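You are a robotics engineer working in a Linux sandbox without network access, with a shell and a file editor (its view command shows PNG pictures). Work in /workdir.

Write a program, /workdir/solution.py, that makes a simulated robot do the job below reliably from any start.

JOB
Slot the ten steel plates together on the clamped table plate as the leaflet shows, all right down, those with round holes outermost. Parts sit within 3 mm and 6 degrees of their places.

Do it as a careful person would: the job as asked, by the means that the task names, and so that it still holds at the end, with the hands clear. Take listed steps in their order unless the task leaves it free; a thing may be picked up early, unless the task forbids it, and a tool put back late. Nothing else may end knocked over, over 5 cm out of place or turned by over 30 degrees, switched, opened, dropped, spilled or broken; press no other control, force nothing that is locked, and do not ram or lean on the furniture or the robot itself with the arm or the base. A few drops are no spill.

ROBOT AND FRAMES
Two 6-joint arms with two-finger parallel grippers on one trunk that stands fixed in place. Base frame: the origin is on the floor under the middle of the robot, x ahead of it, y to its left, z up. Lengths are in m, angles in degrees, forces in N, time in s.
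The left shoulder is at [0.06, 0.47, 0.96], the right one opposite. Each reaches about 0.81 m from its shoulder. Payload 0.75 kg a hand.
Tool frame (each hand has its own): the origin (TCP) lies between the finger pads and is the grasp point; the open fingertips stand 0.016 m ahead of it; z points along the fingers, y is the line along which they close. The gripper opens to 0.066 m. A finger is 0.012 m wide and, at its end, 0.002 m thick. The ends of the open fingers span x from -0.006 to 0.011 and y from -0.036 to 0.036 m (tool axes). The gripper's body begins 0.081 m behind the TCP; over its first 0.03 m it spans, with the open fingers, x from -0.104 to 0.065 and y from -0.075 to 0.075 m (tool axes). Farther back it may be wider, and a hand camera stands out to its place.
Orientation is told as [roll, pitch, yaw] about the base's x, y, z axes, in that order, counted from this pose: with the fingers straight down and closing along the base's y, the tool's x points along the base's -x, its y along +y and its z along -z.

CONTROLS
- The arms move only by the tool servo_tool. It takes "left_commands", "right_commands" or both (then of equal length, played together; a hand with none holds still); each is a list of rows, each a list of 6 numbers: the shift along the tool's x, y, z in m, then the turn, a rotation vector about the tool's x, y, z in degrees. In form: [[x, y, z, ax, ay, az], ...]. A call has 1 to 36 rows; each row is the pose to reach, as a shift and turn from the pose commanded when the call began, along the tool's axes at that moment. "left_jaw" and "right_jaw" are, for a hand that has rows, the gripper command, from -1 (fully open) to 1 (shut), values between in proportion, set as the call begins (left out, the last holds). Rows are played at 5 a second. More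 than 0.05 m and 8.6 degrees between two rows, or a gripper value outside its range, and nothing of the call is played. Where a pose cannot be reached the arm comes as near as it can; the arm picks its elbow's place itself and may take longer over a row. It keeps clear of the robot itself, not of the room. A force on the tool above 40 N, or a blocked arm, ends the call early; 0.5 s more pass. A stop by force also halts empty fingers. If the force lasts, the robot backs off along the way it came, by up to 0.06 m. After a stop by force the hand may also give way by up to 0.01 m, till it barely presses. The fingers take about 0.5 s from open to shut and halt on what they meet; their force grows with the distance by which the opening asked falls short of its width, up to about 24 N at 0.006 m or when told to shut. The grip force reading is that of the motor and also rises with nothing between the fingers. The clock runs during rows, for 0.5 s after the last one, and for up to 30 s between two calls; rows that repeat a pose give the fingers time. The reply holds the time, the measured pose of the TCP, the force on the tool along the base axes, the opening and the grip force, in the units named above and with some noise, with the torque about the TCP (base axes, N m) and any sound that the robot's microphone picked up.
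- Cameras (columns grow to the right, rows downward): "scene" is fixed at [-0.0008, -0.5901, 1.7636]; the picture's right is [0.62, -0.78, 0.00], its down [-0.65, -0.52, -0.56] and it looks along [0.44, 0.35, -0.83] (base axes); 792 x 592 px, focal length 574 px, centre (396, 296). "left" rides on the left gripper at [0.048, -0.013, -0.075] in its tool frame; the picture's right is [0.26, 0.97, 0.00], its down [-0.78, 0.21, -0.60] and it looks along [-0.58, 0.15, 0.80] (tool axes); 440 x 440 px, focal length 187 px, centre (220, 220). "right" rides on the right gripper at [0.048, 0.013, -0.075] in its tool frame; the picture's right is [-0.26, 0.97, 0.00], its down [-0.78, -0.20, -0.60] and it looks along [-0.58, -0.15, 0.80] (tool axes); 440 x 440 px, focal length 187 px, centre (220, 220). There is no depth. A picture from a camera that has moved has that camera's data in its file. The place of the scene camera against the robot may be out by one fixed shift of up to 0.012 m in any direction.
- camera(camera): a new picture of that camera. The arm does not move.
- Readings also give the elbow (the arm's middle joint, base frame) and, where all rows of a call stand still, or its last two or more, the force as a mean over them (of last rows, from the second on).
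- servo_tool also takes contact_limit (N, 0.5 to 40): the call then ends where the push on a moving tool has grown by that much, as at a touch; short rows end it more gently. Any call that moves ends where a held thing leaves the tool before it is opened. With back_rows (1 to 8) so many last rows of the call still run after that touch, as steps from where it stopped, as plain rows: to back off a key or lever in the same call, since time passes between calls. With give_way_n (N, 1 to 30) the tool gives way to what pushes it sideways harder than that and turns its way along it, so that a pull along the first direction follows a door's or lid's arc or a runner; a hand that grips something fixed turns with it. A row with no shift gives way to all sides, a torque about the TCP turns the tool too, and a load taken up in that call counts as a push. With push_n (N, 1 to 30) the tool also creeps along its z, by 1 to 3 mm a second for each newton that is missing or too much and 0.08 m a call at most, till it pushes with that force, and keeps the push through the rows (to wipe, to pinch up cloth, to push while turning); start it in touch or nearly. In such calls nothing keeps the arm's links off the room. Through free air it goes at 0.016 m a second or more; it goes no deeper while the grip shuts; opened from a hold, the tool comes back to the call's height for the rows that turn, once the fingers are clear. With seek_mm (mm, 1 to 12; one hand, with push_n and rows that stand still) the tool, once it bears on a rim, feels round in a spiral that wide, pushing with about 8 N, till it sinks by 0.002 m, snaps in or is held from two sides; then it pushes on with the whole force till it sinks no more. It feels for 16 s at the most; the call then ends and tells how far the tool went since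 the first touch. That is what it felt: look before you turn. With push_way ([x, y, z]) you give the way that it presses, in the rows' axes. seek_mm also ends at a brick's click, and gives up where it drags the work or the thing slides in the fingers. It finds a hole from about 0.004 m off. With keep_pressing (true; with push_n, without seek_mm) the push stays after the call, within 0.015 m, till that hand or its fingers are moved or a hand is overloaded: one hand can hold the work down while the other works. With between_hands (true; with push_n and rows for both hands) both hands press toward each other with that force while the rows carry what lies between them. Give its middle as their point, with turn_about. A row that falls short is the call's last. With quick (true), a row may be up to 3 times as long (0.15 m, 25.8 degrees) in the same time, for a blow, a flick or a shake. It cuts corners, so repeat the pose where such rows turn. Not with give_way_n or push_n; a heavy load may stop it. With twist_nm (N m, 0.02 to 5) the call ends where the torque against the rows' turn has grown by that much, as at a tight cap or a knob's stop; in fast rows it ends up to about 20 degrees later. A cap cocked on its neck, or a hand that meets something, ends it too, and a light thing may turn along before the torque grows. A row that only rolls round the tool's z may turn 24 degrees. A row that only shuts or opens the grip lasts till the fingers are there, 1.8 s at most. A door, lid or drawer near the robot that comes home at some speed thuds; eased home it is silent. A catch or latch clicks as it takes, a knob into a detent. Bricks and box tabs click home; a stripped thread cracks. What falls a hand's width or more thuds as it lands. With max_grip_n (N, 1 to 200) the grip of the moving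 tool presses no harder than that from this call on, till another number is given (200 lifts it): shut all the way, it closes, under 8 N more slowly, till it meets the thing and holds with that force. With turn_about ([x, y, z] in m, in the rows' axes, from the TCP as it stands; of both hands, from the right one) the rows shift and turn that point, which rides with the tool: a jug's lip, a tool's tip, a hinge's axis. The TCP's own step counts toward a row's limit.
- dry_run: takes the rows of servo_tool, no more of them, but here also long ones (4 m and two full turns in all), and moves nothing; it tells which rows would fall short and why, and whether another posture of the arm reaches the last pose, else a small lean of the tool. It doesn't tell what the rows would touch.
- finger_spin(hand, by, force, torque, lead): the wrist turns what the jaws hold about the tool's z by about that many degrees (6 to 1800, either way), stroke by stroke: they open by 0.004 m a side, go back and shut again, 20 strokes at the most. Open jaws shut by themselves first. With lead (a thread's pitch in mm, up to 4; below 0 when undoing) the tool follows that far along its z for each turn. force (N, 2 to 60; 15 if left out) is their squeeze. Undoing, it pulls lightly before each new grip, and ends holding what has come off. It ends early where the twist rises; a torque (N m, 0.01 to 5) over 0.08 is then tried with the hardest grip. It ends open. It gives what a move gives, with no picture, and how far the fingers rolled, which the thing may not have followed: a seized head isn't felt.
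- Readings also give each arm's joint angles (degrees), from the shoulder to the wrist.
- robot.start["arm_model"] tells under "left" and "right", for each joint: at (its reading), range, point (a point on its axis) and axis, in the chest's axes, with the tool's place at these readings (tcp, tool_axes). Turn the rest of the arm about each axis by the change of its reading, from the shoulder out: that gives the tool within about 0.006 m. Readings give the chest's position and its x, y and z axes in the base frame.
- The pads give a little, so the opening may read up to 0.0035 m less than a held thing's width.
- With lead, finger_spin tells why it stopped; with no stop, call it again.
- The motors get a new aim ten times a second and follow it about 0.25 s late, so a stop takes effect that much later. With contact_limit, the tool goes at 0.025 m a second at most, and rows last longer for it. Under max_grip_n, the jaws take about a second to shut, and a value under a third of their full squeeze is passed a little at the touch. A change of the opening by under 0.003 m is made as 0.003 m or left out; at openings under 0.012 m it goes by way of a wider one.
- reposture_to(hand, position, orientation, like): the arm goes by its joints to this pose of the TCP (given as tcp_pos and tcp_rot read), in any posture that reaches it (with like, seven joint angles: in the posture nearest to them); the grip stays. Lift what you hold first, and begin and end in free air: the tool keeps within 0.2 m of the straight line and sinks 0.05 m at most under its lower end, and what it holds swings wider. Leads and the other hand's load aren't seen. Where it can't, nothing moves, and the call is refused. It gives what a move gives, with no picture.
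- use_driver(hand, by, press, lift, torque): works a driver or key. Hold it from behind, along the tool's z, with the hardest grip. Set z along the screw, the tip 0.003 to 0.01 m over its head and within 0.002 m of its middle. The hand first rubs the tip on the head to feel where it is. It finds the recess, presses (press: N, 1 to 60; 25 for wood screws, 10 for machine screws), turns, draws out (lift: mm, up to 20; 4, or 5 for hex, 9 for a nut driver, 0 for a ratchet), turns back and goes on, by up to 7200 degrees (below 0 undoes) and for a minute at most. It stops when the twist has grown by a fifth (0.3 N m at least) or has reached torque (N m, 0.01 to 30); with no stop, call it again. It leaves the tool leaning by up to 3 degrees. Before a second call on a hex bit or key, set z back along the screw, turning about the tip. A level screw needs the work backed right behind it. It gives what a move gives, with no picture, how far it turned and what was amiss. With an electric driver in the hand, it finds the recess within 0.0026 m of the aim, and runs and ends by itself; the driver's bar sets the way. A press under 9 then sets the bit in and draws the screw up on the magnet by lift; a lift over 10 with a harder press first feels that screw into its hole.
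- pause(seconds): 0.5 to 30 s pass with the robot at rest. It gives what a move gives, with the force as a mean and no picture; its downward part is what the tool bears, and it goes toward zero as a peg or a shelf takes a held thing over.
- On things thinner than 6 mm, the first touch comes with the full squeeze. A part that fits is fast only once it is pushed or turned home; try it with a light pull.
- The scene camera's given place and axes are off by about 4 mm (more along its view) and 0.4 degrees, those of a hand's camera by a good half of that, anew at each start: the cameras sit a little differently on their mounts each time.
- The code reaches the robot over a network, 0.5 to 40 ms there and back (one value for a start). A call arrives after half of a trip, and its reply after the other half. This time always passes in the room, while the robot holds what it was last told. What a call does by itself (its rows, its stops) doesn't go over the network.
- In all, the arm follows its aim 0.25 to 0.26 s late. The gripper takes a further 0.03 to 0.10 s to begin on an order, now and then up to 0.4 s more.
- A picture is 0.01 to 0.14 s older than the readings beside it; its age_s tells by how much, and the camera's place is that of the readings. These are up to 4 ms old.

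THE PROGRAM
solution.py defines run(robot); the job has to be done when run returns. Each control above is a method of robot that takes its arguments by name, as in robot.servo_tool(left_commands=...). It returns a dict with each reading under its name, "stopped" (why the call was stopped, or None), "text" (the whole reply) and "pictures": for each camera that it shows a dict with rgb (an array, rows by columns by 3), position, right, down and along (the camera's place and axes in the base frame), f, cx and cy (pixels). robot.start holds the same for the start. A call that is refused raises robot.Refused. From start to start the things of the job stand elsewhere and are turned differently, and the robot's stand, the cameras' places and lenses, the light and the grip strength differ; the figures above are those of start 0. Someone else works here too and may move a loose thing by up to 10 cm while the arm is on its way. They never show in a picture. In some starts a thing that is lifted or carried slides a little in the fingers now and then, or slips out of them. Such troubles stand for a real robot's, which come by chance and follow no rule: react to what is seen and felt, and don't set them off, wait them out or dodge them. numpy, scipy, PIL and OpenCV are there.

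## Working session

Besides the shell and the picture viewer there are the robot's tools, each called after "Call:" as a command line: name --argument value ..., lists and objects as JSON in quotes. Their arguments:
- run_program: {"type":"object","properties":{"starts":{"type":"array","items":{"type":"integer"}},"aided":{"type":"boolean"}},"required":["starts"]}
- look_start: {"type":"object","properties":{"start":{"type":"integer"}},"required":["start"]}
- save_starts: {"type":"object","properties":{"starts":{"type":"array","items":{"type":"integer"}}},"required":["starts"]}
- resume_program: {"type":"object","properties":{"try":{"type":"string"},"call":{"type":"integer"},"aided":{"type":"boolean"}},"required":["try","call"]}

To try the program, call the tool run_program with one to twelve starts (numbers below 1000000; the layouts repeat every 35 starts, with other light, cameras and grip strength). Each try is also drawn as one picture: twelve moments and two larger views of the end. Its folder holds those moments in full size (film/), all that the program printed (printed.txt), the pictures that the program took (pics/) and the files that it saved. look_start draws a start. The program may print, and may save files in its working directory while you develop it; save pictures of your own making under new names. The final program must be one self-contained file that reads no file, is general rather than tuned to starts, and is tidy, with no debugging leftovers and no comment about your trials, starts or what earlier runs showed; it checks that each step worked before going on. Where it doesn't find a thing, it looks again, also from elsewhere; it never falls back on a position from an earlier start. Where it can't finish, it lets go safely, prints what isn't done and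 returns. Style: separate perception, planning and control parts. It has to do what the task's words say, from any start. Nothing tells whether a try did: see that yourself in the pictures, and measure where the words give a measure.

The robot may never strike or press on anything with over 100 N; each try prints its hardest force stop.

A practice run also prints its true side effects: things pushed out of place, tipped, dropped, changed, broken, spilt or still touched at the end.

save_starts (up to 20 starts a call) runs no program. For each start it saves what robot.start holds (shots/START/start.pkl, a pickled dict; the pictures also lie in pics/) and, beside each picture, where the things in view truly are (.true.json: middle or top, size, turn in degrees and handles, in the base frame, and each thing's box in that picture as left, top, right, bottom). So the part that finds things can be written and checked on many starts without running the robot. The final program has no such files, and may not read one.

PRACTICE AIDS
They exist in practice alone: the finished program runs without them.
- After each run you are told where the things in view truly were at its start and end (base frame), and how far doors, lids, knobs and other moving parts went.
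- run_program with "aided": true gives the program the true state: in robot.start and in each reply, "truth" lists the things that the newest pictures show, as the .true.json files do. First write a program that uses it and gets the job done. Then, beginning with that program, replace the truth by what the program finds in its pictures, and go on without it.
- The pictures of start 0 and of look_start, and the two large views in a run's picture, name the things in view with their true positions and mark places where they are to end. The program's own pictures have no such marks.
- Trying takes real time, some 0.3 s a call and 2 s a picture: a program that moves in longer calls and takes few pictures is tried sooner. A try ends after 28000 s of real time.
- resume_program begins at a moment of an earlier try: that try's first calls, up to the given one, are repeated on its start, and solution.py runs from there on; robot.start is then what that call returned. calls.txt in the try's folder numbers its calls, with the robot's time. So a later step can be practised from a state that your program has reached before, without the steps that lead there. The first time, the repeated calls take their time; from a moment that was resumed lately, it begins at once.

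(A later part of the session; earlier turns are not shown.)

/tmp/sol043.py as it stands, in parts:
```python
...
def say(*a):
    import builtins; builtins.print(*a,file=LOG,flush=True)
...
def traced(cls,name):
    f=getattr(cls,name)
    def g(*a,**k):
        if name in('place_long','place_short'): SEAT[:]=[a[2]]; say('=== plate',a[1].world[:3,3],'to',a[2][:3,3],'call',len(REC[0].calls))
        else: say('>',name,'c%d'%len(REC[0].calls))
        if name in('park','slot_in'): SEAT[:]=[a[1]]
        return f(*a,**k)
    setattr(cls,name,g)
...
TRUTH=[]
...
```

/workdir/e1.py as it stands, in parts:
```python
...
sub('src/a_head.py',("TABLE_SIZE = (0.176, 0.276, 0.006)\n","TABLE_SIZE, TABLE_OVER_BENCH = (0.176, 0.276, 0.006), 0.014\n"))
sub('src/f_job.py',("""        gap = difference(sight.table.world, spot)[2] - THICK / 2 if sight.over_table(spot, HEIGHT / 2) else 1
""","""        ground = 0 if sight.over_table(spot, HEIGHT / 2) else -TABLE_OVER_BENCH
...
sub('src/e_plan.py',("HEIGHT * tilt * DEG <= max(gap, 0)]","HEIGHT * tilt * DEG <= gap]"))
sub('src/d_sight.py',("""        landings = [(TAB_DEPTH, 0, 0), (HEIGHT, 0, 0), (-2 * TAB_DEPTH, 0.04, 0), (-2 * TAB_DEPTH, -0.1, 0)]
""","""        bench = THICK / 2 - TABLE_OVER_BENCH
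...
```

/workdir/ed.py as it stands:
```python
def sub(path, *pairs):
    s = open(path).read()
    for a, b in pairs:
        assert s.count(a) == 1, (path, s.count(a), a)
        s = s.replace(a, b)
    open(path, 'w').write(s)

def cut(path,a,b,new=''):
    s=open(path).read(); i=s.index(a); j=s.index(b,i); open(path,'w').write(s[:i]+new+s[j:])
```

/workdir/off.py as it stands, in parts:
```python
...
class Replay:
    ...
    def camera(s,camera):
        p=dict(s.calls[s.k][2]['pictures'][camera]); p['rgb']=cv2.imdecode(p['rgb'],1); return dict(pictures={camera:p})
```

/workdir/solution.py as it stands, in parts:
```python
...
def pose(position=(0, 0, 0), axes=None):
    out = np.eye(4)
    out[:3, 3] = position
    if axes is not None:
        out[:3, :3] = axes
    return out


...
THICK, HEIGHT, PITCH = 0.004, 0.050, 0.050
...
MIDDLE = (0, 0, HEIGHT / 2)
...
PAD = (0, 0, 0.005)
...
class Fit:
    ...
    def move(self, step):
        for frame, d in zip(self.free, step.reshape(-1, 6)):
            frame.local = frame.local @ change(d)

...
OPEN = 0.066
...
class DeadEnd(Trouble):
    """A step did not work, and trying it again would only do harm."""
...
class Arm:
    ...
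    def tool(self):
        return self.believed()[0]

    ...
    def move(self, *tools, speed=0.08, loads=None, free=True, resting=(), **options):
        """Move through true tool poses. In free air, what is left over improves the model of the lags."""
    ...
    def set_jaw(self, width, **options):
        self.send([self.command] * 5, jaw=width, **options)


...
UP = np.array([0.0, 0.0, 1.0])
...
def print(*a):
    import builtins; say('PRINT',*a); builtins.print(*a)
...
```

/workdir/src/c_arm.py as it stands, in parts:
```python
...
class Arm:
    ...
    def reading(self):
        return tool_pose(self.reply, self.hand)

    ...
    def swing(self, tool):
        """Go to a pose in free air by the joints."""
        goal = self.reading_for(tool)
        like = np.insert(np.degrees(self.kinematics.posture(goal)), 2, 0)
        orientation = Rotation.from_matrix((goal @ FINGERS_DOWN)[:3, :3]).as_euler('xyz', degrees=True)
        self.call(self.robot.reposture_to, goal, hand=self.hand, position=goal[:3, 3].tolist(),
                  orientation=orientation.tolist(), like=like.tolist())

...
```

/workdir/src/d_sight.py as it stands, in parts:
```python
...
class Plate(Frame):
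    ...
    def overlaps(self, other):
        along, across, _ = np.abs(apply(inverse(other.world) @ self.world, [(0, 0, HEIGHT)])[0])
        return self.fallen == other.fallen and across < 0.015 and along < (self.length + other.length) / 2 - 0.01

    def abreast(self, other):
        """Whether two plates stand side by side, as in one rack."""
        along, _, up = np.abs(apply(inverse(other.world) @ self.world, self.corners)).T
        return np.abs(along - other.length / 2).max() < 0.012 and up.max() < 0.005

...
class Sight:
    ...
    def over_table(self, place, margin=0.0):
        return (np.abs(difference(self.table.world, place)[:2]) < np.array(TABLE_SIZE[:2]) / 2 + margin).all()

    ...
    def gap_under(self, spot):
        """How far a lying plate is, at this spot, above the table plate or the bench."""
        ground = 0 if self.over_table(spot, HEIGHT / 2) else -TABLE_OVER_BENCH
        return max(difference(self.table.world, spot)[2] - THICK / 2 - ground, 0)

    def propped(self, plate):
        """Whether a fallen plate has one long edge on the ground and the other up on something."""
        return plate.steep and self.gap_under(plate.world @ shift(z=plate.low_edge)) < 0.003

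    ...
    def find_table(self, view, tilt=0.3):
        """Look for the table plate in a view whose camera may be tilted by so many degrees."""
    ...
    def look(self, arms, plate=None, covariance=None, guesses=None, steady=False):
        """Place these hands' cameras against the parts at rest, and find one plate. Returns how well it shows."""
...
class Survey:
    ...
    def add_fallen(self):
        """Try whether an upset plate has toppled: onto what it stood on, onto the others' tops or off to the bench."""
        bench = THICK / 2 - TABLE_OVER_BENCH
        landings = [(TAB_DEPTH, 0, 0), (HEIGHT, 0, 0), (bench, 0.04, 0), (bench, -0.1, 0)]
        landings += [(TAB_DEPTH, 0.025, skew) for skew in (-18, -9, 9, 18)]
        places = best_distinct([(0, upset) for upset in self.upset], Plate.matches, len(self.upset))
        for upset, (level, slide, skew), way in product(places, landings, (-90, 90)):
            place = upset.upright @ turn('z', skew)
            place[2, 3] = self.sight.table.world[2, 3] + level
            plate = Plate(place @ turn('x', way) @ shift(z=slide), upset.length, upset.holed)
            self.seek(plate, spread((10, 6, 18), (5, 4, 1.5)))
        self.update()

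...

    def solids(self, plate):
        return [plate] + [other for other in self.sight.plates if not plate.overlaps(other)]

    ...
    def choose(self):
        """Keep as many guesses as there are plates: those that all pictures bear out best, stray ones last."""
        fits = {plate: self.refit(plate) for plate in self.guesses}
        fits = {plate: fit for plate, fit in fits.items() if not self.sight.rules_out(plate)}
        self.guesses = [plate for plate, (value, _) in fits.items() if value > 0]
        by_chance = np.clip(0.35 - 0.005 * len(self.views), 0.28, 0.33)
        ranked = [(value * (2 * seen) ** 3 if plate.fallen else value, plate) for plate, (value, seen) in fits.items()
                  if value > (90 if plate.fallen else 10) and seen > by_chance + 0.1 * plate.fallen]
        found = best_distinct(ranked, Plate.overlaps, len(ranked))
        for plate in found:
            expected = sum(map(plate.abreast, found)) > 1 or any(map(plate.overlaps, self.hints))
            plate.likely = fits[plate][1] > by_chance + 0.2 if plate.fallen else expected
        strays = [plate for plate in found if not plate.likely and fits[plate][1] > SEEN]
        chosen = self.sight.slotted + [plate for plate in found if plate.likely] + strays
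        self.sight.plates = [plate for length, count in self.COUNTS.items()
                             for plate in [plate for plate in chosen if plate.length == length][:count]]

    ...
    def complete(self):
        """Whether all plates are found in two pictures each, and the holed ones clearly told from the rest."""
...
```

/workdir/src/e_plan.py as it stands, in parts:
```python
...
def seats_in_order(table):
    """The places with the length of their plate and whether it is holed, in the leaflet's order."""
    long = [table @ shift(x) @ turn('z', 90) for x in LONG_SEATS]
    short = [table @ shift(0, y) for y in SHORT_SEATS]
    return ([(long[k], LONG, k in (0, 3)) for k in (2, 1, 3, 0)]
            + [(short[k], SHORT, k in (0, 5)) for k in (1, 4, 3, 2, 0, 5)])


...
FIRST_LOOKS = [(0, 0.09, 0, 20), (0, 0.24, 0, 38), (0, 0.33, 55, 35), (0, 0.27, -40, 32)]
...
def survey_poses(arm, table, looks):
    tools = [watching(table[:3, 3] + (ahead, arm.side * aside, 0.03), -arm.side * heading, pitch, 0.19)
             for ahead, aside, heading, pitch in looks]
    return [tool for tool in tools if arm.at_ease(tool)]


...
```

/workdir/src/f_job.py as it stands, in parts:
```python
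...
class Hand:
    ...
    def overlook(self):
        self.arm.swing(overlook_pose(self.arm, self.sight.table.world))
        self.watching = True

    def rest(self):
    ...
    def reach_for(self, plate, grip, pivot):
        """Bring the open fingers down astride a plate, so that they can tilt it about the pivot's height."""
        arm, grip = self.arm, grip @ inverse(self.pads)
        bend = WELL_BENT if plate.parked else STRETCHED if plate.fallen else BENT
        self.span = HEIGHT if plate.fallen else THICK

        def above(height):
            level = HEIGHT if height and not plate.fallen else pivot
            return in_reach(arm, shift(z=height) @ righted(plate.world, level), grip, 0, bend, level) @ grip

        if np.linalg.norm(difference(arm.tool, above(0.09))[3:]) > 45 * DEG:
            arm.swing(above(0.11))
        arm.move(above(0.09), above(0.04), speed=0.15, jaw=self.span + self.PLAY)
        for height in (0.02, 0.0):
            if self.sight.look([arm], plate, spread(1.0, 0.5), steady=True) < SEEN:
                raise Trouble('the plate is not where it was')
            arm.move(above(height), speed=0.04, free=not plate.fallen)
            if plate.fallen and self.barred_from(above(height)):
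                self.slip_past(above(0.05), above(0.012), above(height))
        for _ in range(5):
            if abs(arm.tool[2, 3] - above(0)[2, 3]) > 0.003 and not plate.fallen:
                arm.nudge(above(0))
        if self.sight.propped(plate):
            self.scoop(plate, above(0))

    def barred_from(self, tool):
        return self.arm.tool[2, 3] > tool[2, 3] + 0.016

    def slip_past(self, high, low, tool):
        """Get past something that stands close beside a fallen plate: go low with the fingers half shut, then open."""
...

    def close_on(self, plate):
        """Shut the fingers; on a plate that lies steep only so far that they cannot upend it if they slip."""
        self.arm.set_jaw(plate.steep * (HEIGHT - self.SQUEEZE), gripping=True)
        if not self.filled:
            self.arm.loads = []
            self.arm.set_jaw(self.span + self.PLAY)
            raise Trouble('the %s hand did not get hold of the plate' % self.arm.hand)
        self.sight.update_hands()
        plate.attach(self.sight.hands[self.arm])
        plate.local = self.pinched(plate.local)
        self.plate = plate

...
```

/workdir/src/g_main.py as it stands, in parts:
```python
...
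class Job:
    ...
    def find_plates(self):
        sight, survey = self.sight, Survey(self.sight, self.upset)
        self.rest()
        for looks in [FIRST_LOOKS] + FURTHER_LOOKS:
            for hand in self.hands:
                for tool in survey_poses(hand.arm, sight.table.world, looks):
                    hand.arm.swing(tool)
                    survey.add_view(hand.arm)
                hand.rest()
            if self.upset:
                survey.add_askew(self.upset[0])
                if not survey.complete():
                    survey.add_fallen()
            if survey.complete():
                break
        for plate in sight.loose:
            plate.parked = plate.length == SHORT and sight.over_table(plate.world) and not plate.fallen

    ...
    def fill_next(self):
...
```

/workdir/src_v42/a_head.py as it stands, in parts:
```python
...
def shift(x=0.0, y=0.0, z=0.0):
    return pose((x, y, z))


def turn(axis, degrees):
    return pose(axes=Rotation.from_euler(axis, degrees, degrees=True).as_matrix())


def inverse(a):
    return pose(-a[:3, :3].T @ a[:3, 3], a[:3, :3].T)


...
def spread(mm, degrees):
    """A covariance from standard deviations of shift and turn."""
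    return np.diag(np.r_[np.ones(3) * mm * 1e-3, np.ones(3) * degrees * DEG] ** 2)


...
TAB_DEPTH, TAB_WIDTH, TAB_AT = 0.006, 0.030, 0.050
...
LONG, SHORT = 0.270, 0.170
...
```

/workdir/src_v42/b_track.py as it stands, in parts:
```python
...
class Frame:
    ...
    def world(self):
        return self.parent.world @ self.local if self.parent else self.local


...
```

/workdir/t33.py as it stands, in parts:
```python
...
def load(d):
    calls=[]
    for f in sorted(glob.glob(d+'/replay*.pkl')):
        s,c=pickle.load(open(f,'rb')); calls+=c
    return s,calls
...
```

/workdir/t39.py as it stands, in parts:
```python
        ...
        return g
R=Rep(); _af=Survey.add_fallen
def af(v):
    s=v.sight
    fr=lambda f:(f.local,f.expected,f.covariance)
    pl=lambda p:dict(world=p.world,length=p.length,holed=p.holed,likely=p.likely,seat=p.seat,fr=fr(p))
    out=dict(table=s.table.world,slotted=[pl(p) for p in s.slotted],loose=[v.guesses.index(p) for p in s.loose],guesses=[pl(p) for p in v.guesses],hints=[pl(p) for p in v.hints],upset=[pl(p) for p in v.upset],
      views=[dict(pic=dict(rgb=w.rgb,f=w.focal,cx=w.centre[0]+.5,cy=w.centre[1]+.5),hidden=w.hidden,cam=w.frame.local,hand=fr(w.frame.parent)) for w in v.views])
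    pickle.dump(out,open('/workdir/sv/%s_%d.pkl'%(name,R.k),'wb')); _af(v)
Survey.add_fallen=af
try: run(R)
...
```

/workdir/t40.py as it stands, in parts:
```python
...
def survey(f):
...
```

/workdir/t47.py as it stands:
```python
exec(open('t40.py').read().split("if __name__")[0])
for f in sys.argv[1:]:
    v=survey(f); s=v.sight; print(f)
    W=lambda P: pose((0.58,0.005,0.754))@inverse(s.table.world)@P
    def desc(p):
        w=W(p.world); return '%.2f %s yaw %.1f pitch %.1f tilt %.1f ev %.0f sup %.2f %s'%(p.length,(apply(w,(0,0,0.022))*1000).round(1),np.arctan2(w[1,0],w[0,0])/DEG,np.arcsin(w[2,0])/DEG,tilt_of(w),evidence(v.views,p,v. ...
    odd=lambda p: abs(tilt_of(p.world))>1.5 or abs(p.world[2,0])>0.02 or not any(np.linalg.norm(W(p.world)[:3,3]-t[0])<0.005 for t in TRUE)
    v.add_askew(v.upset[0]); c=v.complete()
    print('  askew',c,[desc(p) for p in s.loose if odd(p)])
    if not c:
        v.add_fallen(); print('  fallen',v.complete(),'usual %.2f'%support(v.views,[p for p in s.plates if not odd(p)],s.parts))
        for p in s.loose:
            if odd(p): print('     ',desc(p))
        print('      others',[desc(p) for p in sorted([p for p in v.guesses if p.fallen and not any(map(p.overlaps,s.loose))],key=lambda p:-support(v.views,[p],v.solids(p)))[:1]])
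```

```bash
cd /workdir && sed 's/_af=Survey.add_fallen/_af=Survey.add_askew/; s/^Survey.add_fallen=af/Survey.add_askew=af/; s/; _af(v)$/; raise End("saved")/' t39.py > t50.py && (for n in 10 17; do OMP_NUM_THREADS=1 python3 t50.py runs/077_start$n runs/077_start$n/solution.py; done > o1.txt 2>&1 &) ; (for n in 13 25; do OMP_NUM_THREADS=1 python3 t50.py runs/077_start$n runs/077_start$n/solution.py; done > o2.txt 2>&1 &)
python3 - <<'EOF'
from ed import *
f='src/f_job.py'
cut(f,'    def barred_from(','    def close_on(','''    def make_room(self, tool):
        """Go low with the fingers half shut and open them there, inside of whatever stands close beside the plate."""
        self.arm.set_jaw(OPEN / 2)
        self.arm.move(tool, speed=0.04, free=False)
        self.arm.set_jaw(OPEN)

    def scoop(self, plate, tool):
        """Slide a fingertip along the ground and push a propped-up plate's low edge out of any crack that it sits in."""
        self.arm.move(tool, loads=[(4 * UP, PAD)], free=False, jaw=HEIGHT + 0.006)
        for distance in np.arange(0.008, 0.021, 0.004):
            self.arm.move(pose(-distance * plate.downhill) @ tool, speed=0.02, free=False)
            if (tool - self.arm.tool)[:3, 3] @ plate.downhill > 0.006:
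                break

''')
sub(f,('''            arm.move(above(height), speed=0.04, free=not plate.fallen)
            if plate.fallen and self.barred_from(above(height)):
                self.slip_past(above(0.05), above(0.012), above(height))
''','''            if height and self.sight.flat_on_bench(plate):
                self.make_room(above(0.014))
            else:
                arm.move(above(height), speed=0.04, free=not plate.fallen)
            if plate.fallen and arm.tool[2, 3] > above(height)[2, 3] + 0.016:
                raise DeadEnd('something bars the way to a fallen plate')
'''))
sub('src/d_sight.py',('''    def propped(self, plate):
''','''    def flat_on_bench(self, plate):
        middle = plate.world @ pose(MIDDLE)
        return not self.over_table(middle, HEIGHT / 2) and self.gap_under(middle) < 0.005

    def propped(self, plate):
'''))
EOF
grep -n "ERR" runs/077_start{1,7}/log.txt runs/076_start13/log.txt | grep "/90" | cut -c1-220 | head; python3 - <<'EOF'
import sys; sys.path.insert(0,'/workdir')
from t33 import load
for n in (13,25):
    s,c=load('/workdir/runs/077_start%d'%n)
    for k in range(85,93): print(n,k,c[k][0],c[k][2].get('right_tcp_pos'),c[k][2].get('right_width'),c[k][2].get('right_gripper_force'))
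EOF
```

```text
runs/077_start1/log.txt:87:      plate moved [ 0.2  0.1 -0.1 -0.1  0.   0. ] sup [0.79] off [   6.9 -364.4  -10.9   -4.2 -122.2  128.2] ERR [-0.8  0.7  2.3] yaw -0.9 tilt 87.3/90
runs/077_start1/log.txt:90:      plate moved [ 0.1 -0.2 -0.2 -0.1  0.   0. ] sup [0.78] off [   6.9 -364.2  -10.7   -4.2 -122.4  128.1] ERR [-0.9  0.9  2.5] yaw -0.9 tilt 87.4/90
runs/077_start1/log.txt:141:      plate moved [ 0.5 -0.3 -0.4 -0.1  0.1  0.1] sup [0.76] off [   7.2 -367.8  -10.8   -1.2 -125.3  128.2] ERR [-0.2  0.2  1.7] yaw -0.0 tilt 88.7/90
runs/077_start1/log.txt:144:      plate moved [-0.1 -0.1  0.   0.   0.1  0. ] sup [0.79] off [   7.3 -367.9  -10.7   -1.3 -125.3  128.2] ERR [-0.2  0.2  1.8] yaw -0.1 tilt 88.7/90
runs/077_start1/log.txt:195:      plate moved [ 0.7 -0.2 -0.4 -0.1  0.1  0.1] sup [0.68] off [   8.9 -359.3  -10.9    0.4  127.8 -126.5] ERR [-0.1 -0.3  0.9] yaw -0.0 tilt 90.6/90
runs/077_start1/log.txt:198:      plate moved [-0.5 -0.   0.1  0.1  0.2 -0.1] sup [0.76] off [   9.4 -359.4  -10.8   -0.5 -127.8  126.7] ERR [ 0.3 -0.4  0.9] yaw -0.3 tilt 90.5/90
runs/077_start1/log.txt:249:      plate moved [ 0.1 -0.5 -0.2  0.2  0.2 -0.2] sup [0.65] off [  10.4 -359.5  -10.6   -0.  -127.5  126.8] ERR [ 0.3 -0.5  1.3] yaw -0.1 tilt 90.3/90
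runs/077_start1/log.txt:252:      plate moved [ 0.2  0.4  0.1 -0.1  0.1  0.2] sup [0.68] off [  10.2 -359.6  -11.    -0.3 -127.6  126.8] ERR [ 0.1 -0.6  0.9] yaw -0.2 tilt 90.4/90
runs/077_start1/log.txt:303:      plate moved [ 0.2 -0.5 -0.2  0.3  0.3 -0.2] sup [0.64] off [  11.2 -359.8  -11.    -0.  -127.4  126.9] ERR [ 0.1 -0.8  1. ] yaw -0.2 tilt 90.2/90
runs/077_start1/log.txt:306:      plate moved [ 0.2 -0.   0.2  0.4  0.1 -0. ] sup [0.67] off [  11.  -360.   -10.9   -0.1 -126.9  127.2] ERR [-0.1 -1.   1.1] yaw -0.3 tilt 89.8/90
13 85 camera None None None
13 86 servo_tool [0.5836, -0.4457, 0.7591] 0.0651 0.0
13 87 servo_tool [0.5843, -0.4489, 0.7578] 0.0555 0.1
13 88 servo_tool [0.5858, -0.4479, 0.7581] 0.0562 0.2
13 89 servo_tool [0.5858, -0.4511, 0.7574] 0.0488 25.8
13 90 camera None None None
13 91 servo_tool [0.5874, -0.446, 0.7694] 0.0403 0.0
13 92 servo_tool [0.5874, -0.446, 0.7694] 0.0592 0.1
25 85 camera None None None
25 86 servo_tool [0.5801, -0.4475, 0.7623] 0.0651 0.1
25 87 servo_tool [0.5804, -0.4509, 0.761] 0.0554 0.2
25 88 servo_tool [0.5808, -0.4507, 0.7609] 0.0558 0.1
25 89 servo_tool [0.5816, -0.4531, 0.7603] 0.0488 30.0
25 90 camera None None None
25 91 servo_tool [0.5823, -0.4506, 0.7726] 0.0398 0.1
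25 92 servo_tool [0.5833, -0.4508, 0.7726] 0.0588 0.0
```

```bash
cd /workdir && python3 - <<'EOF'
from ed import *
sub('src/d_sight.py',('self.gap_under(middle) < 0.005','self.gap_under(middle) < 0.006'),('shift(z=plate.low_edge)) < 0.003','shift(z=plate.low_edge)) < 0.005'))
EOF
cat > inj9.py <<'EOF'
def do(j):
    s=j.sight; T=list(TRUTH); j.find_table()
    nominal=s.table.world@inverse(pose((0.58,0.005,0.754)))
    s.plates=[Plate(nominal@pose((x,0.31,0.748))@turn('z',90),LONG,h) for x,h in zip((0.502,0.554,0.606,0.658),(False,True,True,False))]
    s.plates+=[Plate(nominal@pose((0.58,-0.185-0.046*k,0.748)),SHORT,k in(2,4)) for k in range(5)]
    t=[t for t in T+TRUTH if 'centre' in t and 'short' in t['name'] and t['tilt']>45][0]; say(t)
    p=Plate(nominal@pose(t['centre'])@turn('z',t['yaw'])@turn('x',t['tilt'])@shift(z=-HEIGHT/2),SHORT); s.plates.append(p)
    h=j.hands[1]
    for tool in survey_poses(h.arm,s.table.world,FIRST_LOOKS[:3]): h.arm.swing(tool); s.look([h.arm],p,spread(2,1))
    j.rest(); j.overlook(); j.rest()
    j.seats=[x for x in seats_in_order(s.table.world) if x[1]==SHORT]
    j.fill_next()
Job.do=do
def take_stock(j,*a): raise DeadEnd('stop')
Job.take_stock=take_stock
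def take_over(h): raise SystemError('handed over')
Hand.take_over=take_over
for n in 'lay_flat scoop make_room'.split(): traced(Hand,n)
_co=Hand.close_on
def co(h,p):
    h.sight.robot.camera(camera='right'); say('TRUE',[(t['centre'],t['tilt']) for t in TRUTH if 'centre' in t and t['centre'][1]<-0.4],h.arm.reading[:3,3]*1000,h.arm.width)
    _co(h,p); h.sight.robot.camera(camera='right'); say('TRUE',[(t['centre'],t['tilt']) for t in TRUTH if 'centre' in t and t['centre'][1]<-0.4],h.arm.reading[:3,3]*1000,h.arm.width)
Hand.close_on=co
EOF
./mk.sh inj_resume.py inj9.py; cat o1.txt o2.txt
```

```text
imports
```

Call:
resume_program --try "077_start25" --call 42 --aided true

```text
start 25: the program ran to its end; ended at 273 s after 78 calls; force stops 0; side effects: slot short is still touched; picture: runs/078_start25/film.png
truly, at the start (base frame, m): long holed plate middle [0.606, 0.31, 0.77], turned -90.0 degrees; long plain rib middle [0.502, 0.31, 0.77], turned -90.0 degrees; long plain rib middle [0.658, 0.31, 0.77], turned -90.0 degrees; long holed plate middle [0.554, 0.31, 0.77], turned -90.0 degrees; short holed plate middle [0.58, -0.277, 0.773], turned 0.0 degrees; short plain rib middle [0.58, -0.185, 0.773], turned 0.0 degrees; short plain rib middle [0.58, -0.231, 0.773], turned 0.0 degrees; short plain rib middle [0.58, -0.323, 0.773], turned 0.0 degrees; short plain rib middle [0.58, -0.415, 0.773], turned 0.0 degrees; short holed plate middle [0.58, -0.369, 0.773], turned 0.0 degrees; green tray middle [0.6, -0.625, 0.757], turned -90.0 degrees
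truly, at the end (base frame, m): long holed plate middle [0.606, 0.31, 0.77], turned -90.0 degrees; long plain rib middle [0.502, 0.31, 0.77], turned -90.0 degrees; long plain rib middle [0.658, 0.31, 0.77], turned -90.0 degrees; long holed plate middle [0.554, 0.31, 0.77], turned -90.0 degrees; short holed plate middle [0.58, -0.277, 0.773], turned 0.0 degrees; short plain rib middle [0.58, -0.185, 0.773], turned 0.0 degrees; short plain rib middle [0.58, -0.231, 0.773], turned 0.0 degrees; short plain rib middle [0.58, -0.323, 0.773], turned 0.0 degrees; short plain rib middle [0.504, -0.002, 0.92], turned 179.0 degrees; short holed plate middle [0.58, -0.369, 0.773], turned 0.0 degrees; table top leaflet middle [0.82, -0.095, 0.873], turned -84.0 degrees
SystemError('handed over')
```

```bash
cd /workdir && sed 's/off \[[^]]*\]//' runs/078_start25/log.txt | cut -c1-200 | sed -n '/=== plate/,/offer/p'; cat o1.txt o2.txt; ls sv | grep 077; grep -n "find_plates" runs/077_start{13,1,10,17}/log.txt | head -30
```

```text
=== plate [ 0.58 -0.42  0.73] to [ 0.58 -0.06  0.72] call 21
> lay_flat c21
> reach_for c21
   go r [ 1.2  0.2  1.6 -0.3 -0.1 -0.1] q [-2. 47. 70. 12. 66. -6.] F [4.4, 0.4, 3.3] w 0.0657
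#4 c23  r surprise [ 2.5  1.  -1.2  0.8 -1.3  0.4] sup 0.61
      plate moved [-0.1  0.3 -0.7 -0.   0.2 -0. ] sup [0.6]  ERR [-0.1 -0.2  0.8] yaw -0.1 tilt 114.5/115
   go r [ 1.5  2.5  3.3  0.1 -0.2  0.1] q [-2. 49. 69. 12. 66. -5.] F [-8.8, 0.4, 4.2] w 0.0654
#5 c25  r surprise [-0.1  0.2  0.1  0.1 -0.1 -0.1] sup 0.58
      plate moved [ 0.  -0.2 -0.  -0.1 -0.   0. ] sup [0.63]  ERR [-0.1 -0.2  1. ] yaw -0.0 tilt 114.5/115
   go r [ 2.3  2.8  8.3  0.1 -0.5  0.1] q [-2. 50. 70. 12. 64. -6.] F [0.0, 1.6, 10.8] w 0.0652
> scoop c26
   go r [ 1.7  0.6  7.4 -0.  -0.3 -0.2] q [-2. 50. 70. 12. 63. -6.] F [-9.8, 1.8, 17.3] w 0.0555
   go r [ 2.2 -6.3  7.3 -0.2 -0.4 -1.1] q [-2. 50. 70. 12. 63. -5.] F [-10.7, -4.4, 19.8] w 0.0561
   go r [ 2.2 -9.8  7.3 -0.5 -0.4 -1.1] q [-2. 50. 70. 12. 63. -5.] F [-12.8, -3.6, 15.4] w 0.0564
   go r [  2.5 -13.3   7.4  -0.7  -0.4  -1.3] q [-2. 50. 70. 11. 63. -4.] F [-6.3, -7.4, 16.9] w 0.0567
   go r [  2.7 -16.8   7.2  -0.8  -0.4  -1.7] q [-2. 50. 70. 11. 63. -4.] F [0.9, -8.7, 17.8] w 0.0568
TRUE [([0.579, -0.452, 0.75], 115), ([0.601, -0.636, 0.757], 0)] [ 581.1 -450.4  760.7] 0.0568
> close_on c32
TRUE [([0.579, -0.451, 0.752], 116), ([0.601, -0.636, 0.757], 0)] [ 581.7 -452.2  760.1] 0.0477
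#6 c35 GLANCE [-0.3 -0.4 -0.7 -0.6  0.2  0.2] sup 0.64
   go r [ 0.4 -0.5  0.1 -0.1 -0.2 -0.2] q [-2. 49. 70. 10. 63. -4.] F [7.5, -0.5, -7.5] w 0.0477
   go r [ 0.8  0.2  3.6  0.1 -0.2  0.1] q [ 3. 50. 69. -6. 63.  8.] F [-9.5, -0.5, 6.7] w 0.0476
> let_go c37
> withdraw c38
   go r [-1.5  0.9 -0.3 -0.1  0.1  0.4] q [ 3. 46. 69. -6. 67.  7.] F [0.1, 0.4, -5.6] w 0.0632
#7 c40  r surprise [-2.3  1.8 -1.   0.4  0.5  0.2] sup 0.53
      plate moved [ 1.3 -2.4 -2.2  0.7  0.6  0.4] sup [0.76]  ERR [-0.7 -0.4  1.1] yaw -0.4 tilt 89.3/90
> pick_up c41
> reach_for c41
   go r [-0.6 -1.9  0.3 -0.1  0.2 -0. ] q [ 2. 46. 70. -2. 66.  5.] F [-0.3, -0.1, 3.1] w 0.066
#8 c43  r surprise [ 0.1  0.2 -0.6  0.1 -0.1 -0.1] sup 0.48
      plate moved [-0.  0.  0.  0. -0.  0.] sup [0.74]  ERR [-0.7 -0.4  1.1] yaw -0.4 tilt 89.3/90
> make_room c43
   go r [-2.3  0.3 -1.6  0.   0.4  0.2] q [ 2. 49. 71. -2. 63.  5.] F [-3.6, -1.0, 2.2] w 0.033
#9 c47  r surprise [-0.  -0.2 -0.1  0.   0.1 -0.2] sup 0.58
      plate moved [ 0.  -0.1 -0.1 -0.  -0.1  0. ] sup [0.79]  ERR [-0.7 -0.3  1.2] yaw -0.4 tilt 89.3/90
   go r [ 0.2  1.3  5.7  0.  -0.  -0.6] q [ 2. 50. 70. -2. 62.  6.] F [-16.0, 0.7, 10.7] w 0.0659
TRUE [([0.578, -0.459, 0.742], 90), ([0.601, -0.638, 0.757], 0)] [ 578.1 -457.4  756.7] 0.0659
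> close_on c49
TRUE [([0.58, -0.461, 0.742], 90), ([0.601, -0.638, 0.757], 0)] [ 580.5 -460.9  756.4] 0.0495
#10 c52 GLANCE [-0.2 -0.8 -0.3 -0.3 -0.2  0.6] sup 0.55
> carry c52
   go r [-0.9  2.8 -1.1 -0.1  0.5  0.3] q [ 2. 47. 70. -2. 66.  5.] F [1.1, -0.2, -7.2] w 0.0495
   go r [0.2 0.  0.4 0.  0.2 0. ] q [ 2. 41. 67. -2. 74.  5.] F [-2.9, -1.3, -8.0] w 0.0495
   go r [-0.1  0.3  0.4 -0.   0.   0.2] q [ 2. 42. 66. -2. 74.  5.] F [-14.4, -1.2, -3.3] w 0.0495
   go r [-0.4 -1.3  0.8 -0.1 -0.4 -0.2] q [31. 26. 59. -2. 97. 34.] F [-12.4, -7.9, -8.5] w 0.0495
> offer c56
Looking again, since injected drop
TypeError('af() takes 1 positional argument but 2 were given')
Looking again, since injected drop
TypeError('af() takes 1 positional argument but 2 were given')
runs/077_start13/log.txt:1:> find_plates c5
runs/077_start13/log.txt:46:> find_plates c42
runs/077_start13/log.txt:209:> find_plates c128
runs/077_start13/log.txt:311:> find_plates c184
runs/077_start13/log.txt:411:> find_plates c240
runs/077_start13/log.txt:465:> find_plates c279
runs/077_start1/log.txt:1:> find_plates c5
runs/077_start1/log.txt:46:> find_plates c42
runs/077_start1/log.txt:100:> find_plates c81
runs/077_start1/log.txt:154:> find_plates c120
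runs/077_start1/log.txt:208:> find_plates c159
runs/077_start1/log.txt:262:> find_plates c198
runs/077_start10/log.txt:1:> find_plates c5
runs/077_start10/log.txt:45:> find_plates c41
runs/077_start17/log.txt:1:> find_plates c5
runs/077_start17/log.txt:45:> find_plates c40
```

Call:
resume_program --try "077_start13" --call 42 --aided true

```text
start 13: the program ran to its end; ended at 231 s after 59 calls; force stops 0; side effects: none; picture: runs/079_start13/film.png
truly, at the start (base frame, m): long holed plate middle [0.606, 0.31, 0.77], turned -90.0 degrees; long plain rib middle [0.502, 0.31, 0.77], turned -90.0 degrees; long plain rib middle [0.658, 0.31, 0.77], turned -90.0 degrees; long holed plate middle [0.554, 0.31, 0.77], turned -90.0 degrees; short holed plate middle [0.58, -0.277, 0.773], turned 0.0 degrees; short plain rib middle [0.58, -0.185, 0.773], turned 0.0 degrees; short plain rib middle [0.58, -0.231, 0.773], turned 0.0 degrees; short plain rib middle [0.58, -0.323, 0.773], turned 0.0 degrees; short plain rib middle [0.58, -0.415, 0.773], turned 0.0 degrees; short holed plate middle [0.58, -0.369, 0.773], turned 0.0 degrees
truly, at the end (base frame, m): long holed plate middle [0.606, 0.31, 0.77], turned -90.0 degrees; long plain rib middle [0.502, 0.31, 0.77], turned -90.0 degrees; long plain rib middle [0.658, 0.31, 0.77], turned -90.0 degrees; long holed plate middle [0.554, 0.31, 0.77], turned -90.0 degrees; short holed plate middle [0.58, -0.277, 0.773], turned 0.0 degrees; short plain rib middle [0.58, -0.185, 0.773], turned 0.0 degrees; short plain rib middle [0.58, -0.231, 0.773], turned 0.0 degrees; short plain rib middle [0.58, -0.323, 0.773], turned 0.0 degrees; short plain rib middle [0.556, -0.357, 0.781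], turned 0.0 degrees; short holed plate middle [0.58, -0.372, 0.773], turned 0.0 degrees
Looking again, since the right arm was stopped: stopped in row 7 (right hand): the held thing left the tool; the commanded pose is now the measured one
Giving up, since stop
Not done: 10 plates are not slotted in, and 0 are not right down.
```

Call:
resume_program --try "077_start1" --call 42 --aided true

```text
start 1: the program ran to its end; ended at 232 s after 58 calls; force stops 0; side effects: slot short is still touched; picture: runs/080_start1/film.png
truly, at the start (base frame, m): long holed plate middle [0.606, 0.31, 0.77], turned -90.0 degrees; long plain rib middle [0.502, 0.31, 0.77], turned -90.0 degrees; long plain rib middle [0.658, 0.31, 0.77], turned -90.0 degrees; long holed plate middle [0.554, 0.31, 0.77], turned -90.0 degrees; short holed plate middle [0.58, -0.277, 0.773], turned 0.0 degrees; short plain rib middle [0.58, -0.185, 0.773], turned 0.0 degrees; short plain rib middle [0.58, -0.231, 0.773], turned 0.0 degrees; short plain rib middle [0.58, -0.323, 0.773], turned 0.0 degrees; short plain rib middle [0.58, -0.415, 0.773], turned 0.0 degrees; short holed plate middle [0.58, -0.369, 0.773], turned 0.0 degrees; green tray middle [0.6, -0.625, 0.757], turned -90.0 degrees
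truly, at the end (base frame, m): long holed plate middle [0.606, 0.31, 0.77], turned -90.0 degrees; long plain rib middle [0.502, 0.31, 0.77], turned -90.0 degrees; long plain rib middle [0.658, 0.31, 0.77], turned -90.0 degrees; long holed plate middle [0.554, 0.31, 0.77], turned -90.0 degrees; short holed plate middle [0.58, -0.277, 0.773], turned 0.0 degrees; short plain rib middle [0.58, -0.185, 0.773], turned 0.0 degrees; short plain rib middle [0.58, -0.231, 0.773], turned 0.0 degrees; short plain rib middle [0.58, -0.323, 0.773], turned 0.0 degrees; short plain rib middle [0.492, 0.005, 0.913], turned 179.0 degrees; short holed plate middle [0.58, -0.369, 0.773], turned 0.0 degrees; table top leaflet middle [0.824, 0.076, 0.873], turned -86.0 degrees
SystemError('handed over')
```

```bash
cd /workdir && sed -i 's/^def af(v):/def af(v,*a):/' t50.py; pkill -f t50.py; sleep 1; pkill -f t50.py; (for n in 10 17 13 25; do OMP_NUM_THREADS=1 python3 t50.py runs/077_start$n runs/077_start$n/solution.py; done > o1.txt 2>&1 &) ; sed 's/off \[[^]]*\]//' runs/079_start13/log.txt | cut -c1-200 | sed -n '/=== plate/,/offer/p' | grep -v "^left\|^right\|^rig"; echo; sed 's/off \[[^]]*\]//' runs/080_start1/log.txt | cut -c1-200 | sed -n '/=== plate/,/offer/p'
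```

```text
=== plate [ 0.57 -0.43  0.76] to [ 0.57 -0.07  0.75] call 21
> lay_flat c21
> reach_for c21
   go r [-0.8 -0.8  0.6 -0.1  0.   0. ] q [ 1. 45. 71.  7. 63. -9.] F [3.9, 0.4, 3.3] w 0.0659
#4 c23  r surprise [ 1.2  8.3  3.2 -0.3 -1.5 -1.6] sup 0.53
      plate moved [ 0.3 -0.1 -0.  -0.  -0.1 -0.3] sup [0.48]  ERR [-0.3 -0.4  1.1] yaw 0.1 tilt 115.0/115
   go r [ 0.1  2.1  2.2  0.2 -0.1 -0.2] q [  0.  49.  69.   7.  64. -11.] F [-13.9, 1.3, 5.5] w 0.0655
#5 c25  r surprise [ 0.1  0.1 -0.1 -0.2 -0.1 -0.3] sup 0.55
      plate moved [ 0.  -0.1 -0.   0.  -0.  -0.1] sup [0.49]  ERR [-0.4 -0.4  1.3] yaw 0.2 tilt 114.9/115
   go r [ 2.5  3.1  6.8  0.2 -0.8 -0.2] q [  0.  50.  70.   7.  62. -11.] F [-7.8, 2.7, 8.6] w 0.0651
> scoop c26
   go r [ 2.3 -0.1  5.7  0.1 -0.2  0.5] q [ -0.  51.  69.   7.  62. -11.] F [-1.0, 1.1, 11.4] w 0.0555
   go r [ 3.2 -7.   5.2 -0.5 -0.3 -0.7] q [  0.  50.  69.   7.  62. -10.] F [6.6, -3.4, 16.4] w 0.0562
   go r [  3.3 -10.3   5.2  -0.6  -0.4  -0.8] q [  0.  50.  69.   7.  61. -10.] F [7.7, -4.6, 16.2] w 0.0562
   go r [  3.6 -13.6   5.   -0.7  -0.4  -1.5] q [ 0. 50. 70.  7. 61. -9.] F [4.4, -7.8, 16.0] w 0.0566
   go r [  3.8 -16.8   5.   -1.1  -0.5  -1.4] q [ 0. 50. 70.  6. 61. -9.] F [-6.0, -9.8, 15.8] w 0.057
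TRUE [([0.583, -0.452, 0.75], 115), ([0.601, -0.636, 0.757], 0)] [ 586.4 -447.4  757.6] 0.057
> close_on c32
TRUE [([0.582, -0.45, 0.752], 116), ([0.601, -0.636, 0.757], 0)] [ 586.4 -448.8  757.1] 0.0477
#6 c35 GLANCE [-0.1  0.6 -0.5 -0.2  0.2 -0.3] sup 0.61
   go r [-1.9 -0.  -1.3 -0.   0.5 -0.4] q [ 0. 49. 70.  6. 62. -9.] F [1.4, 0.0, -8.7] w 0.0477
   go r [ 4.6 -0.7  6.8 -0.  -0.6  0.2] q [  5.  50.  71. -12.  59.   4.] F [8.7, 0.5, 11.5] w 0.0477
> let_go c37
> withdraw c38
   go r [-0.2  0.8 -1.3 -0.1  0.1  0.1] q [  5.  46.  71. -12.  63.   3.] F [-1.9, -0.3, -5.9] w 0.0629
#7 c40  r surprise [-4.2  0.6 -4.5 -0.1  0.2  0.3] sup 0.59
      plate moved [ 0.1 -2.3  1.4  2.   0.8 -1.2] sup [0.73]  ERR [ 0.5 -0.3  1.7] yaw 0.0 tilt 88.0/90
> pick_up c41
> reach_for c41
   go r [-4.3  1.5  1.7  0.1 -0.2  0. ] q [ 4. 46. 71. -8. 65.  1.] F [4.2, -0.1, 3.4] w 0.0659
#8 c43  r surprise [-0.1  0.9 -0.6  0.  -0.1 -0. ] sup 0.51
      plate moved [-0.1  0.2  0.  -0.   0.   0.1] sup [0.66]  ERR [ 0.7 -0.3  1.5] yaw -0.0 tilt 88.0/90
> make_room c43
   go r [-4.1 -0.9 -2.1  0.1  0.7  0.3] q [ 4. 50. 70. -8. 63.  1.] F [-11.4, -0.1, 3.1] w 0.0329
#9 c47  r surprise [-0.3 -0.4 -0.7 -0.3  0.2 -0.3] sup 0.60
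      plate moved [ 0.1 -0.1 -0.  -0.1 -0.2  0.1] sup [0.67]  ERR [ 0.6 -0.3  1.5] yaw 0.2 tilt 88.1/90
   go r [-1.8 -1.   5.7 -0.1  0.3  1. ] q [ 4. 50. 70. -8. 61.  0.] F [-13.7, -1.0, 14.0] w 0.0655
TRUE [([0.582, -0.462, 0.742], 90), ([0.601, -0.642, 0.757], 0)] [ 583.6 -459.   757.1] 0.0655
> close_on c49
TRUE [([0.585, -0.457, 0.742], 90), ([0.601, -0.642, 0.757], 0)] [ 586.7 -453.5  756.5] 0.0496
#10 c52 GLANCE [ 0.2  0.4 -0.4 -0.3 -0.2  0.1] sup 0.47
> carry c52
   go r [-1.4 -1.7  1.3  0.1  0.1  0.4] q [ 4. 47. 70. -7. 64. -0.] F [0.5, 0.3, -8.0] w 0.0496
   go r [-0.4 -0.1  1.8 -0.   0.   0.1] q [ 5. 41. 67. -7. 73. -1.] F [-1.8, -0.3, -7.9] w 0.0496
   go r [ 1.4 -1.9  0.  -0.1 -0.3  0.2] q [ 4. 42. 67. -8. 72. -1.] F [-2.0, 0.2, 0.3] w 0.0496
   STOPPED call 56 time_s: 225.9
PRINT Looking again, since the right arm was stopped: stopped in row 7 (right hand): the held thing left the tool; the commanded pose is now the measured one
PRINT Giving up, since stop
> let_go c56
> retreat c57
> retreat c57
PRINT Not done: 10 plates are not slotted in, and 0 are not right down.
real time 69

=== plate [ 0.6  -0.44  0.74] to [ 0.59 -0.08  0.75] call 21
> pick_up c21
> reach_for c21
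   go r [ 1.3  0.1  0.9 -0.  -0.1  0. ] q [-0. 50. 62.  1. 71.  4.] F [0.8, -0.4, 2.8] w 0.0659
#4 c23  r surprise [ 6.8 -4.5 -2.  -0.3 -0.7  0.1] sup 0.52
      plate moved [ 0.1  0.2 -0.   0.1  0.2  0. ] sup [0.79]  ERR [ 0.2 -0.1  0.6] yaw -0.7 tilt 89.7/90
> make_room c23
   go r [-0.3  0.   1.9  0.1 -0.2 -0.2] q [ 0. 51. 65.  2. 68.  5.] F [3.9, 0.4, 2.6] w 0.033
#5 c27  r surprise [ 0.4 -0.2 -0.2 -0.2  0.1  0.2] sup 0.60
      plate moved [ 0.2 -0.3 -0.1 -0.1 -0.   0.1] sup [0.78]  ERR [-0.   0.   0.8] yaw -0.6 tilt 89.7/90
   go r [ 0.5  3.3  3.9  0.5 -0.1  0.2] q [ 0. 53. 65.  3. 67.  5.] F [-17.7, 1.8, 7.5] w 0.0657
TRUE [([0.586, -0.46, 0.742], 90), ([0.6, -0.64, 0.757], 0)] [ 586.2 -459.5  756.6] 0.0657
> close_on c29
TRUE [([0.587, -0.463, 0.742], 90), ([0.6, -0.64, 0.757], 0)] [ 587.5 -464.   756.2] 0.0497
#6 c32 GLANCE [ 0.3 -2.5  0.8  0.6 -0.1 -0.9] sup 0.47
> carry c32
   go r [-2.   0.4 -1.7  0.1  0.3 -0. ] q [-0. 50. 65.  2. 70.  4.] F [-1.6, -0.6, -8.4] w 0.0497
   go r [-0.1  0.6 -1.1  0.1  0.2 -0.1] q [-0. 45. 61.  2. 78.  5.] F [3.7, 0.1, -7.3] w 0.0497
   go r [ 0.3 -0.2  0.7  0.1 -0.   0.1] q [-0. 44. 62.  2. 76.  5.] F [18.2, 0.8, -5.0] w 0.0497
   go r [ 0.2 -0.3 -0.4  0.1 -0.2  0.1] q [30. 26. 65.  2. 92. 36.] F [-12.5, -7.7, -6.9] w 0.0497
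> offer c36
```

```bash
cd /workdir && python3 - <<'EOF'
from ed import *
f='src/d_sight.py'
sub(f,('''    def abreast(self, other):
''','''    def stands_for(self, other):
        """Whether a plate is where the other one was, and turned about the same way."""
        return self.overlaps(other) and abs(self.world[:3, 0] @ other.world[:3, 0]) > 0.85

    def abreast(self, other):
'''),("any(map(plate.overlaps, self.hints))","any(map(plate.stands_for, self.hints))"),
('''        landings = [(TAB_DEPTH, 0, 0), (HEIGHT, 0, 0), (bench, 0.04, 0), (bench, -0.1, 0)]
        landings += [(TAB_DEPTH, 0.025, skew) for skew in (-18, -9, 9, 18)]
''','''        landings = [(TAB_DEPTH, 0, 0, 90), (HEIGHT, 0, 0, 90), (TAB_DEPTH, 0.015, 0, 112)]
        landings += [(bench, slide, 0, 90) for slide in (0.022, 0.045, -0.1)]
        landings += [(TAB_DEPTH, 0.025, skew, 90) for skew in (-18, -9, 9, 18)]
'''),
('''        for upset, (level, slide, skew), way in product(places, landings, (-90, 90)):
            place = upset.upright @ turn('z', skew)
''','''        for upset, (level, slide, skew, tilt), way in product(places, landings, (-1, 1)):
            place = upset.upright @ turn('z', skew) @ shift(y=-way * slide)
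'''),
("Plate(place @ turn('x', way) @ shift(z=slide), upset.length","Plate(place @ turn('x', way * tilt), upset.length"))
EOF
grep -n "TAB_DEPTH.*=\|TABLE_OVER_BENCH.*=" src/a_head.py; sleep 200; cat o1.txt; ls sv | grep 077
```

```text
75:TAB_DEPTH, TAB_WIDTH, TAB_AT = 0.006, 0.030, 0.050
78:TABLE_SIZE, TABLE_OVER_BENCH = (0.176, 0.276, 0.006), 0.014
Looking again, since injected drop
077_start10 saved
077_start10_61.pkl
```

```bash
cd /workdir && sed -i 's/(0.022, 0.045, -0.1)/(0.02, 0.04, -0.1)/' src/d_sight.py && time OMP_NUM_THREADS=1 python3 t47.py sv/077_start10_61.pkl; ls sv | grep 077;  OMP_NUM_THREADS=1 python3 t47.py sv/077_start17_*.pkl
```

```text
sv/077_start10_61.pkl
  askew False ['0.17 [733.6 -62.  773.6] yaw 95.0 pitch -0.0 tilt -0.2 ev 59 sup 0.37 STRAY']
  fallen True usual 0.59
      0.17 [ 585.1 -451.3  751. ] yaw -0.2 pitch 0.1 tilt -114.5 ev 195 sup 0.54 
      others ['0.17 [ 634.7 -335.1  731.2] yaw -0.2 pitch 0.3 tilt 111.5 ev 15 sup 0.33 ']
077_start10_61.pkl
077_start17_60.pkl
sv/077_start17_60.pkl
  askew True ['0.17 [747.4 -79.7 772.3] yaw 89.7 pitch -0.0 tilt -0.3 ev 69 sup 0.40 ']
real	1m4.975s
user	1m3.913s
sys	0m0.108s
```

```bash
cd /workdir && python3 - <<'EOF'
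from ed import *
f='src/d_sight.py'
sub(f,("sum(map(plate.abreast, found)) > 1 or any(map(plate.stands_for, self.hints))","sum(map(plate.abreast, found)) > 1 or self.hinted(plate)"),
('''    def solids(self, plate):
''','''    def hinted(self, plate):
        """Whether a plate is in one of the hinted places, and turned about the same way."""
        return any(plate.overlaps(hint) and abs(plate.world[:3, 0] @ hint.world[:3, 0]) > 0.85 for hint in self.hints)

    def solids(self, plate):
'''))
cut(f,'    def stands_for(','    def abreast(')
sub('src/g_main.py',("                if not survey.complete():\n","                if not (survey.complete() and all(map(survey.hinted, sight.loose))):\n"))
sub('t47.py',("c=v.complete()","c=v.complete() and all(map(v.hinted,s.loose))"))
EOF
OMP_NUM_THREADS=1 python3 t47.py sv/077_start17_*.pkl sv/042_start19_156.pkl sv/043_start10_234.pkl; ls sv | grep 077
```

```text
sv/077_start17_60.pkl
  askew False ['0.17 [747.4 -79.7 772.3] yaw 89.7 pitch -0.0 tilt -0.3 ev 69 sup 0.40 ']
  fallen True usual 0.70
      0.17 [ 586.6 -461.   742.8] yaw 1.9 pitch 0.3 tilt -86.2 ev 214 sup 0.62 
      others ['0.17 [ 580.6 -395.2  800.3] yaw -1.1 pitch -1.3 tilt 92.3 ev 37 sup 0.29 ']
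sv/042_start19_156.pkl
  askew False ['0.27 [ 704.6 -472.4  761.7] yaw -0.2 pitch -0.0 tilt 0.6 ev 55 sup 0.38 STRAY']
  fallen True usual 0.56
      0.27 [634.6  82.5 760.2] yaw 90.3 pitch 1.3 tilt 90.0 ev 256 sup 0.57 
      others ['0.27 [713.1 179.8 742.2] yaw 88.0 pitch 0.6 tilt -134.3 ev 104 sup 0.40 ']
sv/043_start10_234.pkl
  askew False []
  fallen True usual 0.53
      0.27 [426.    6.5 741.9] yaw 90.2 pitch 0.1 tilt -89.8 ev 145 sup 0.61 
      others []
077_start10_61.pkl
077_start13_60.pkl
077_start17_60.pkl
```

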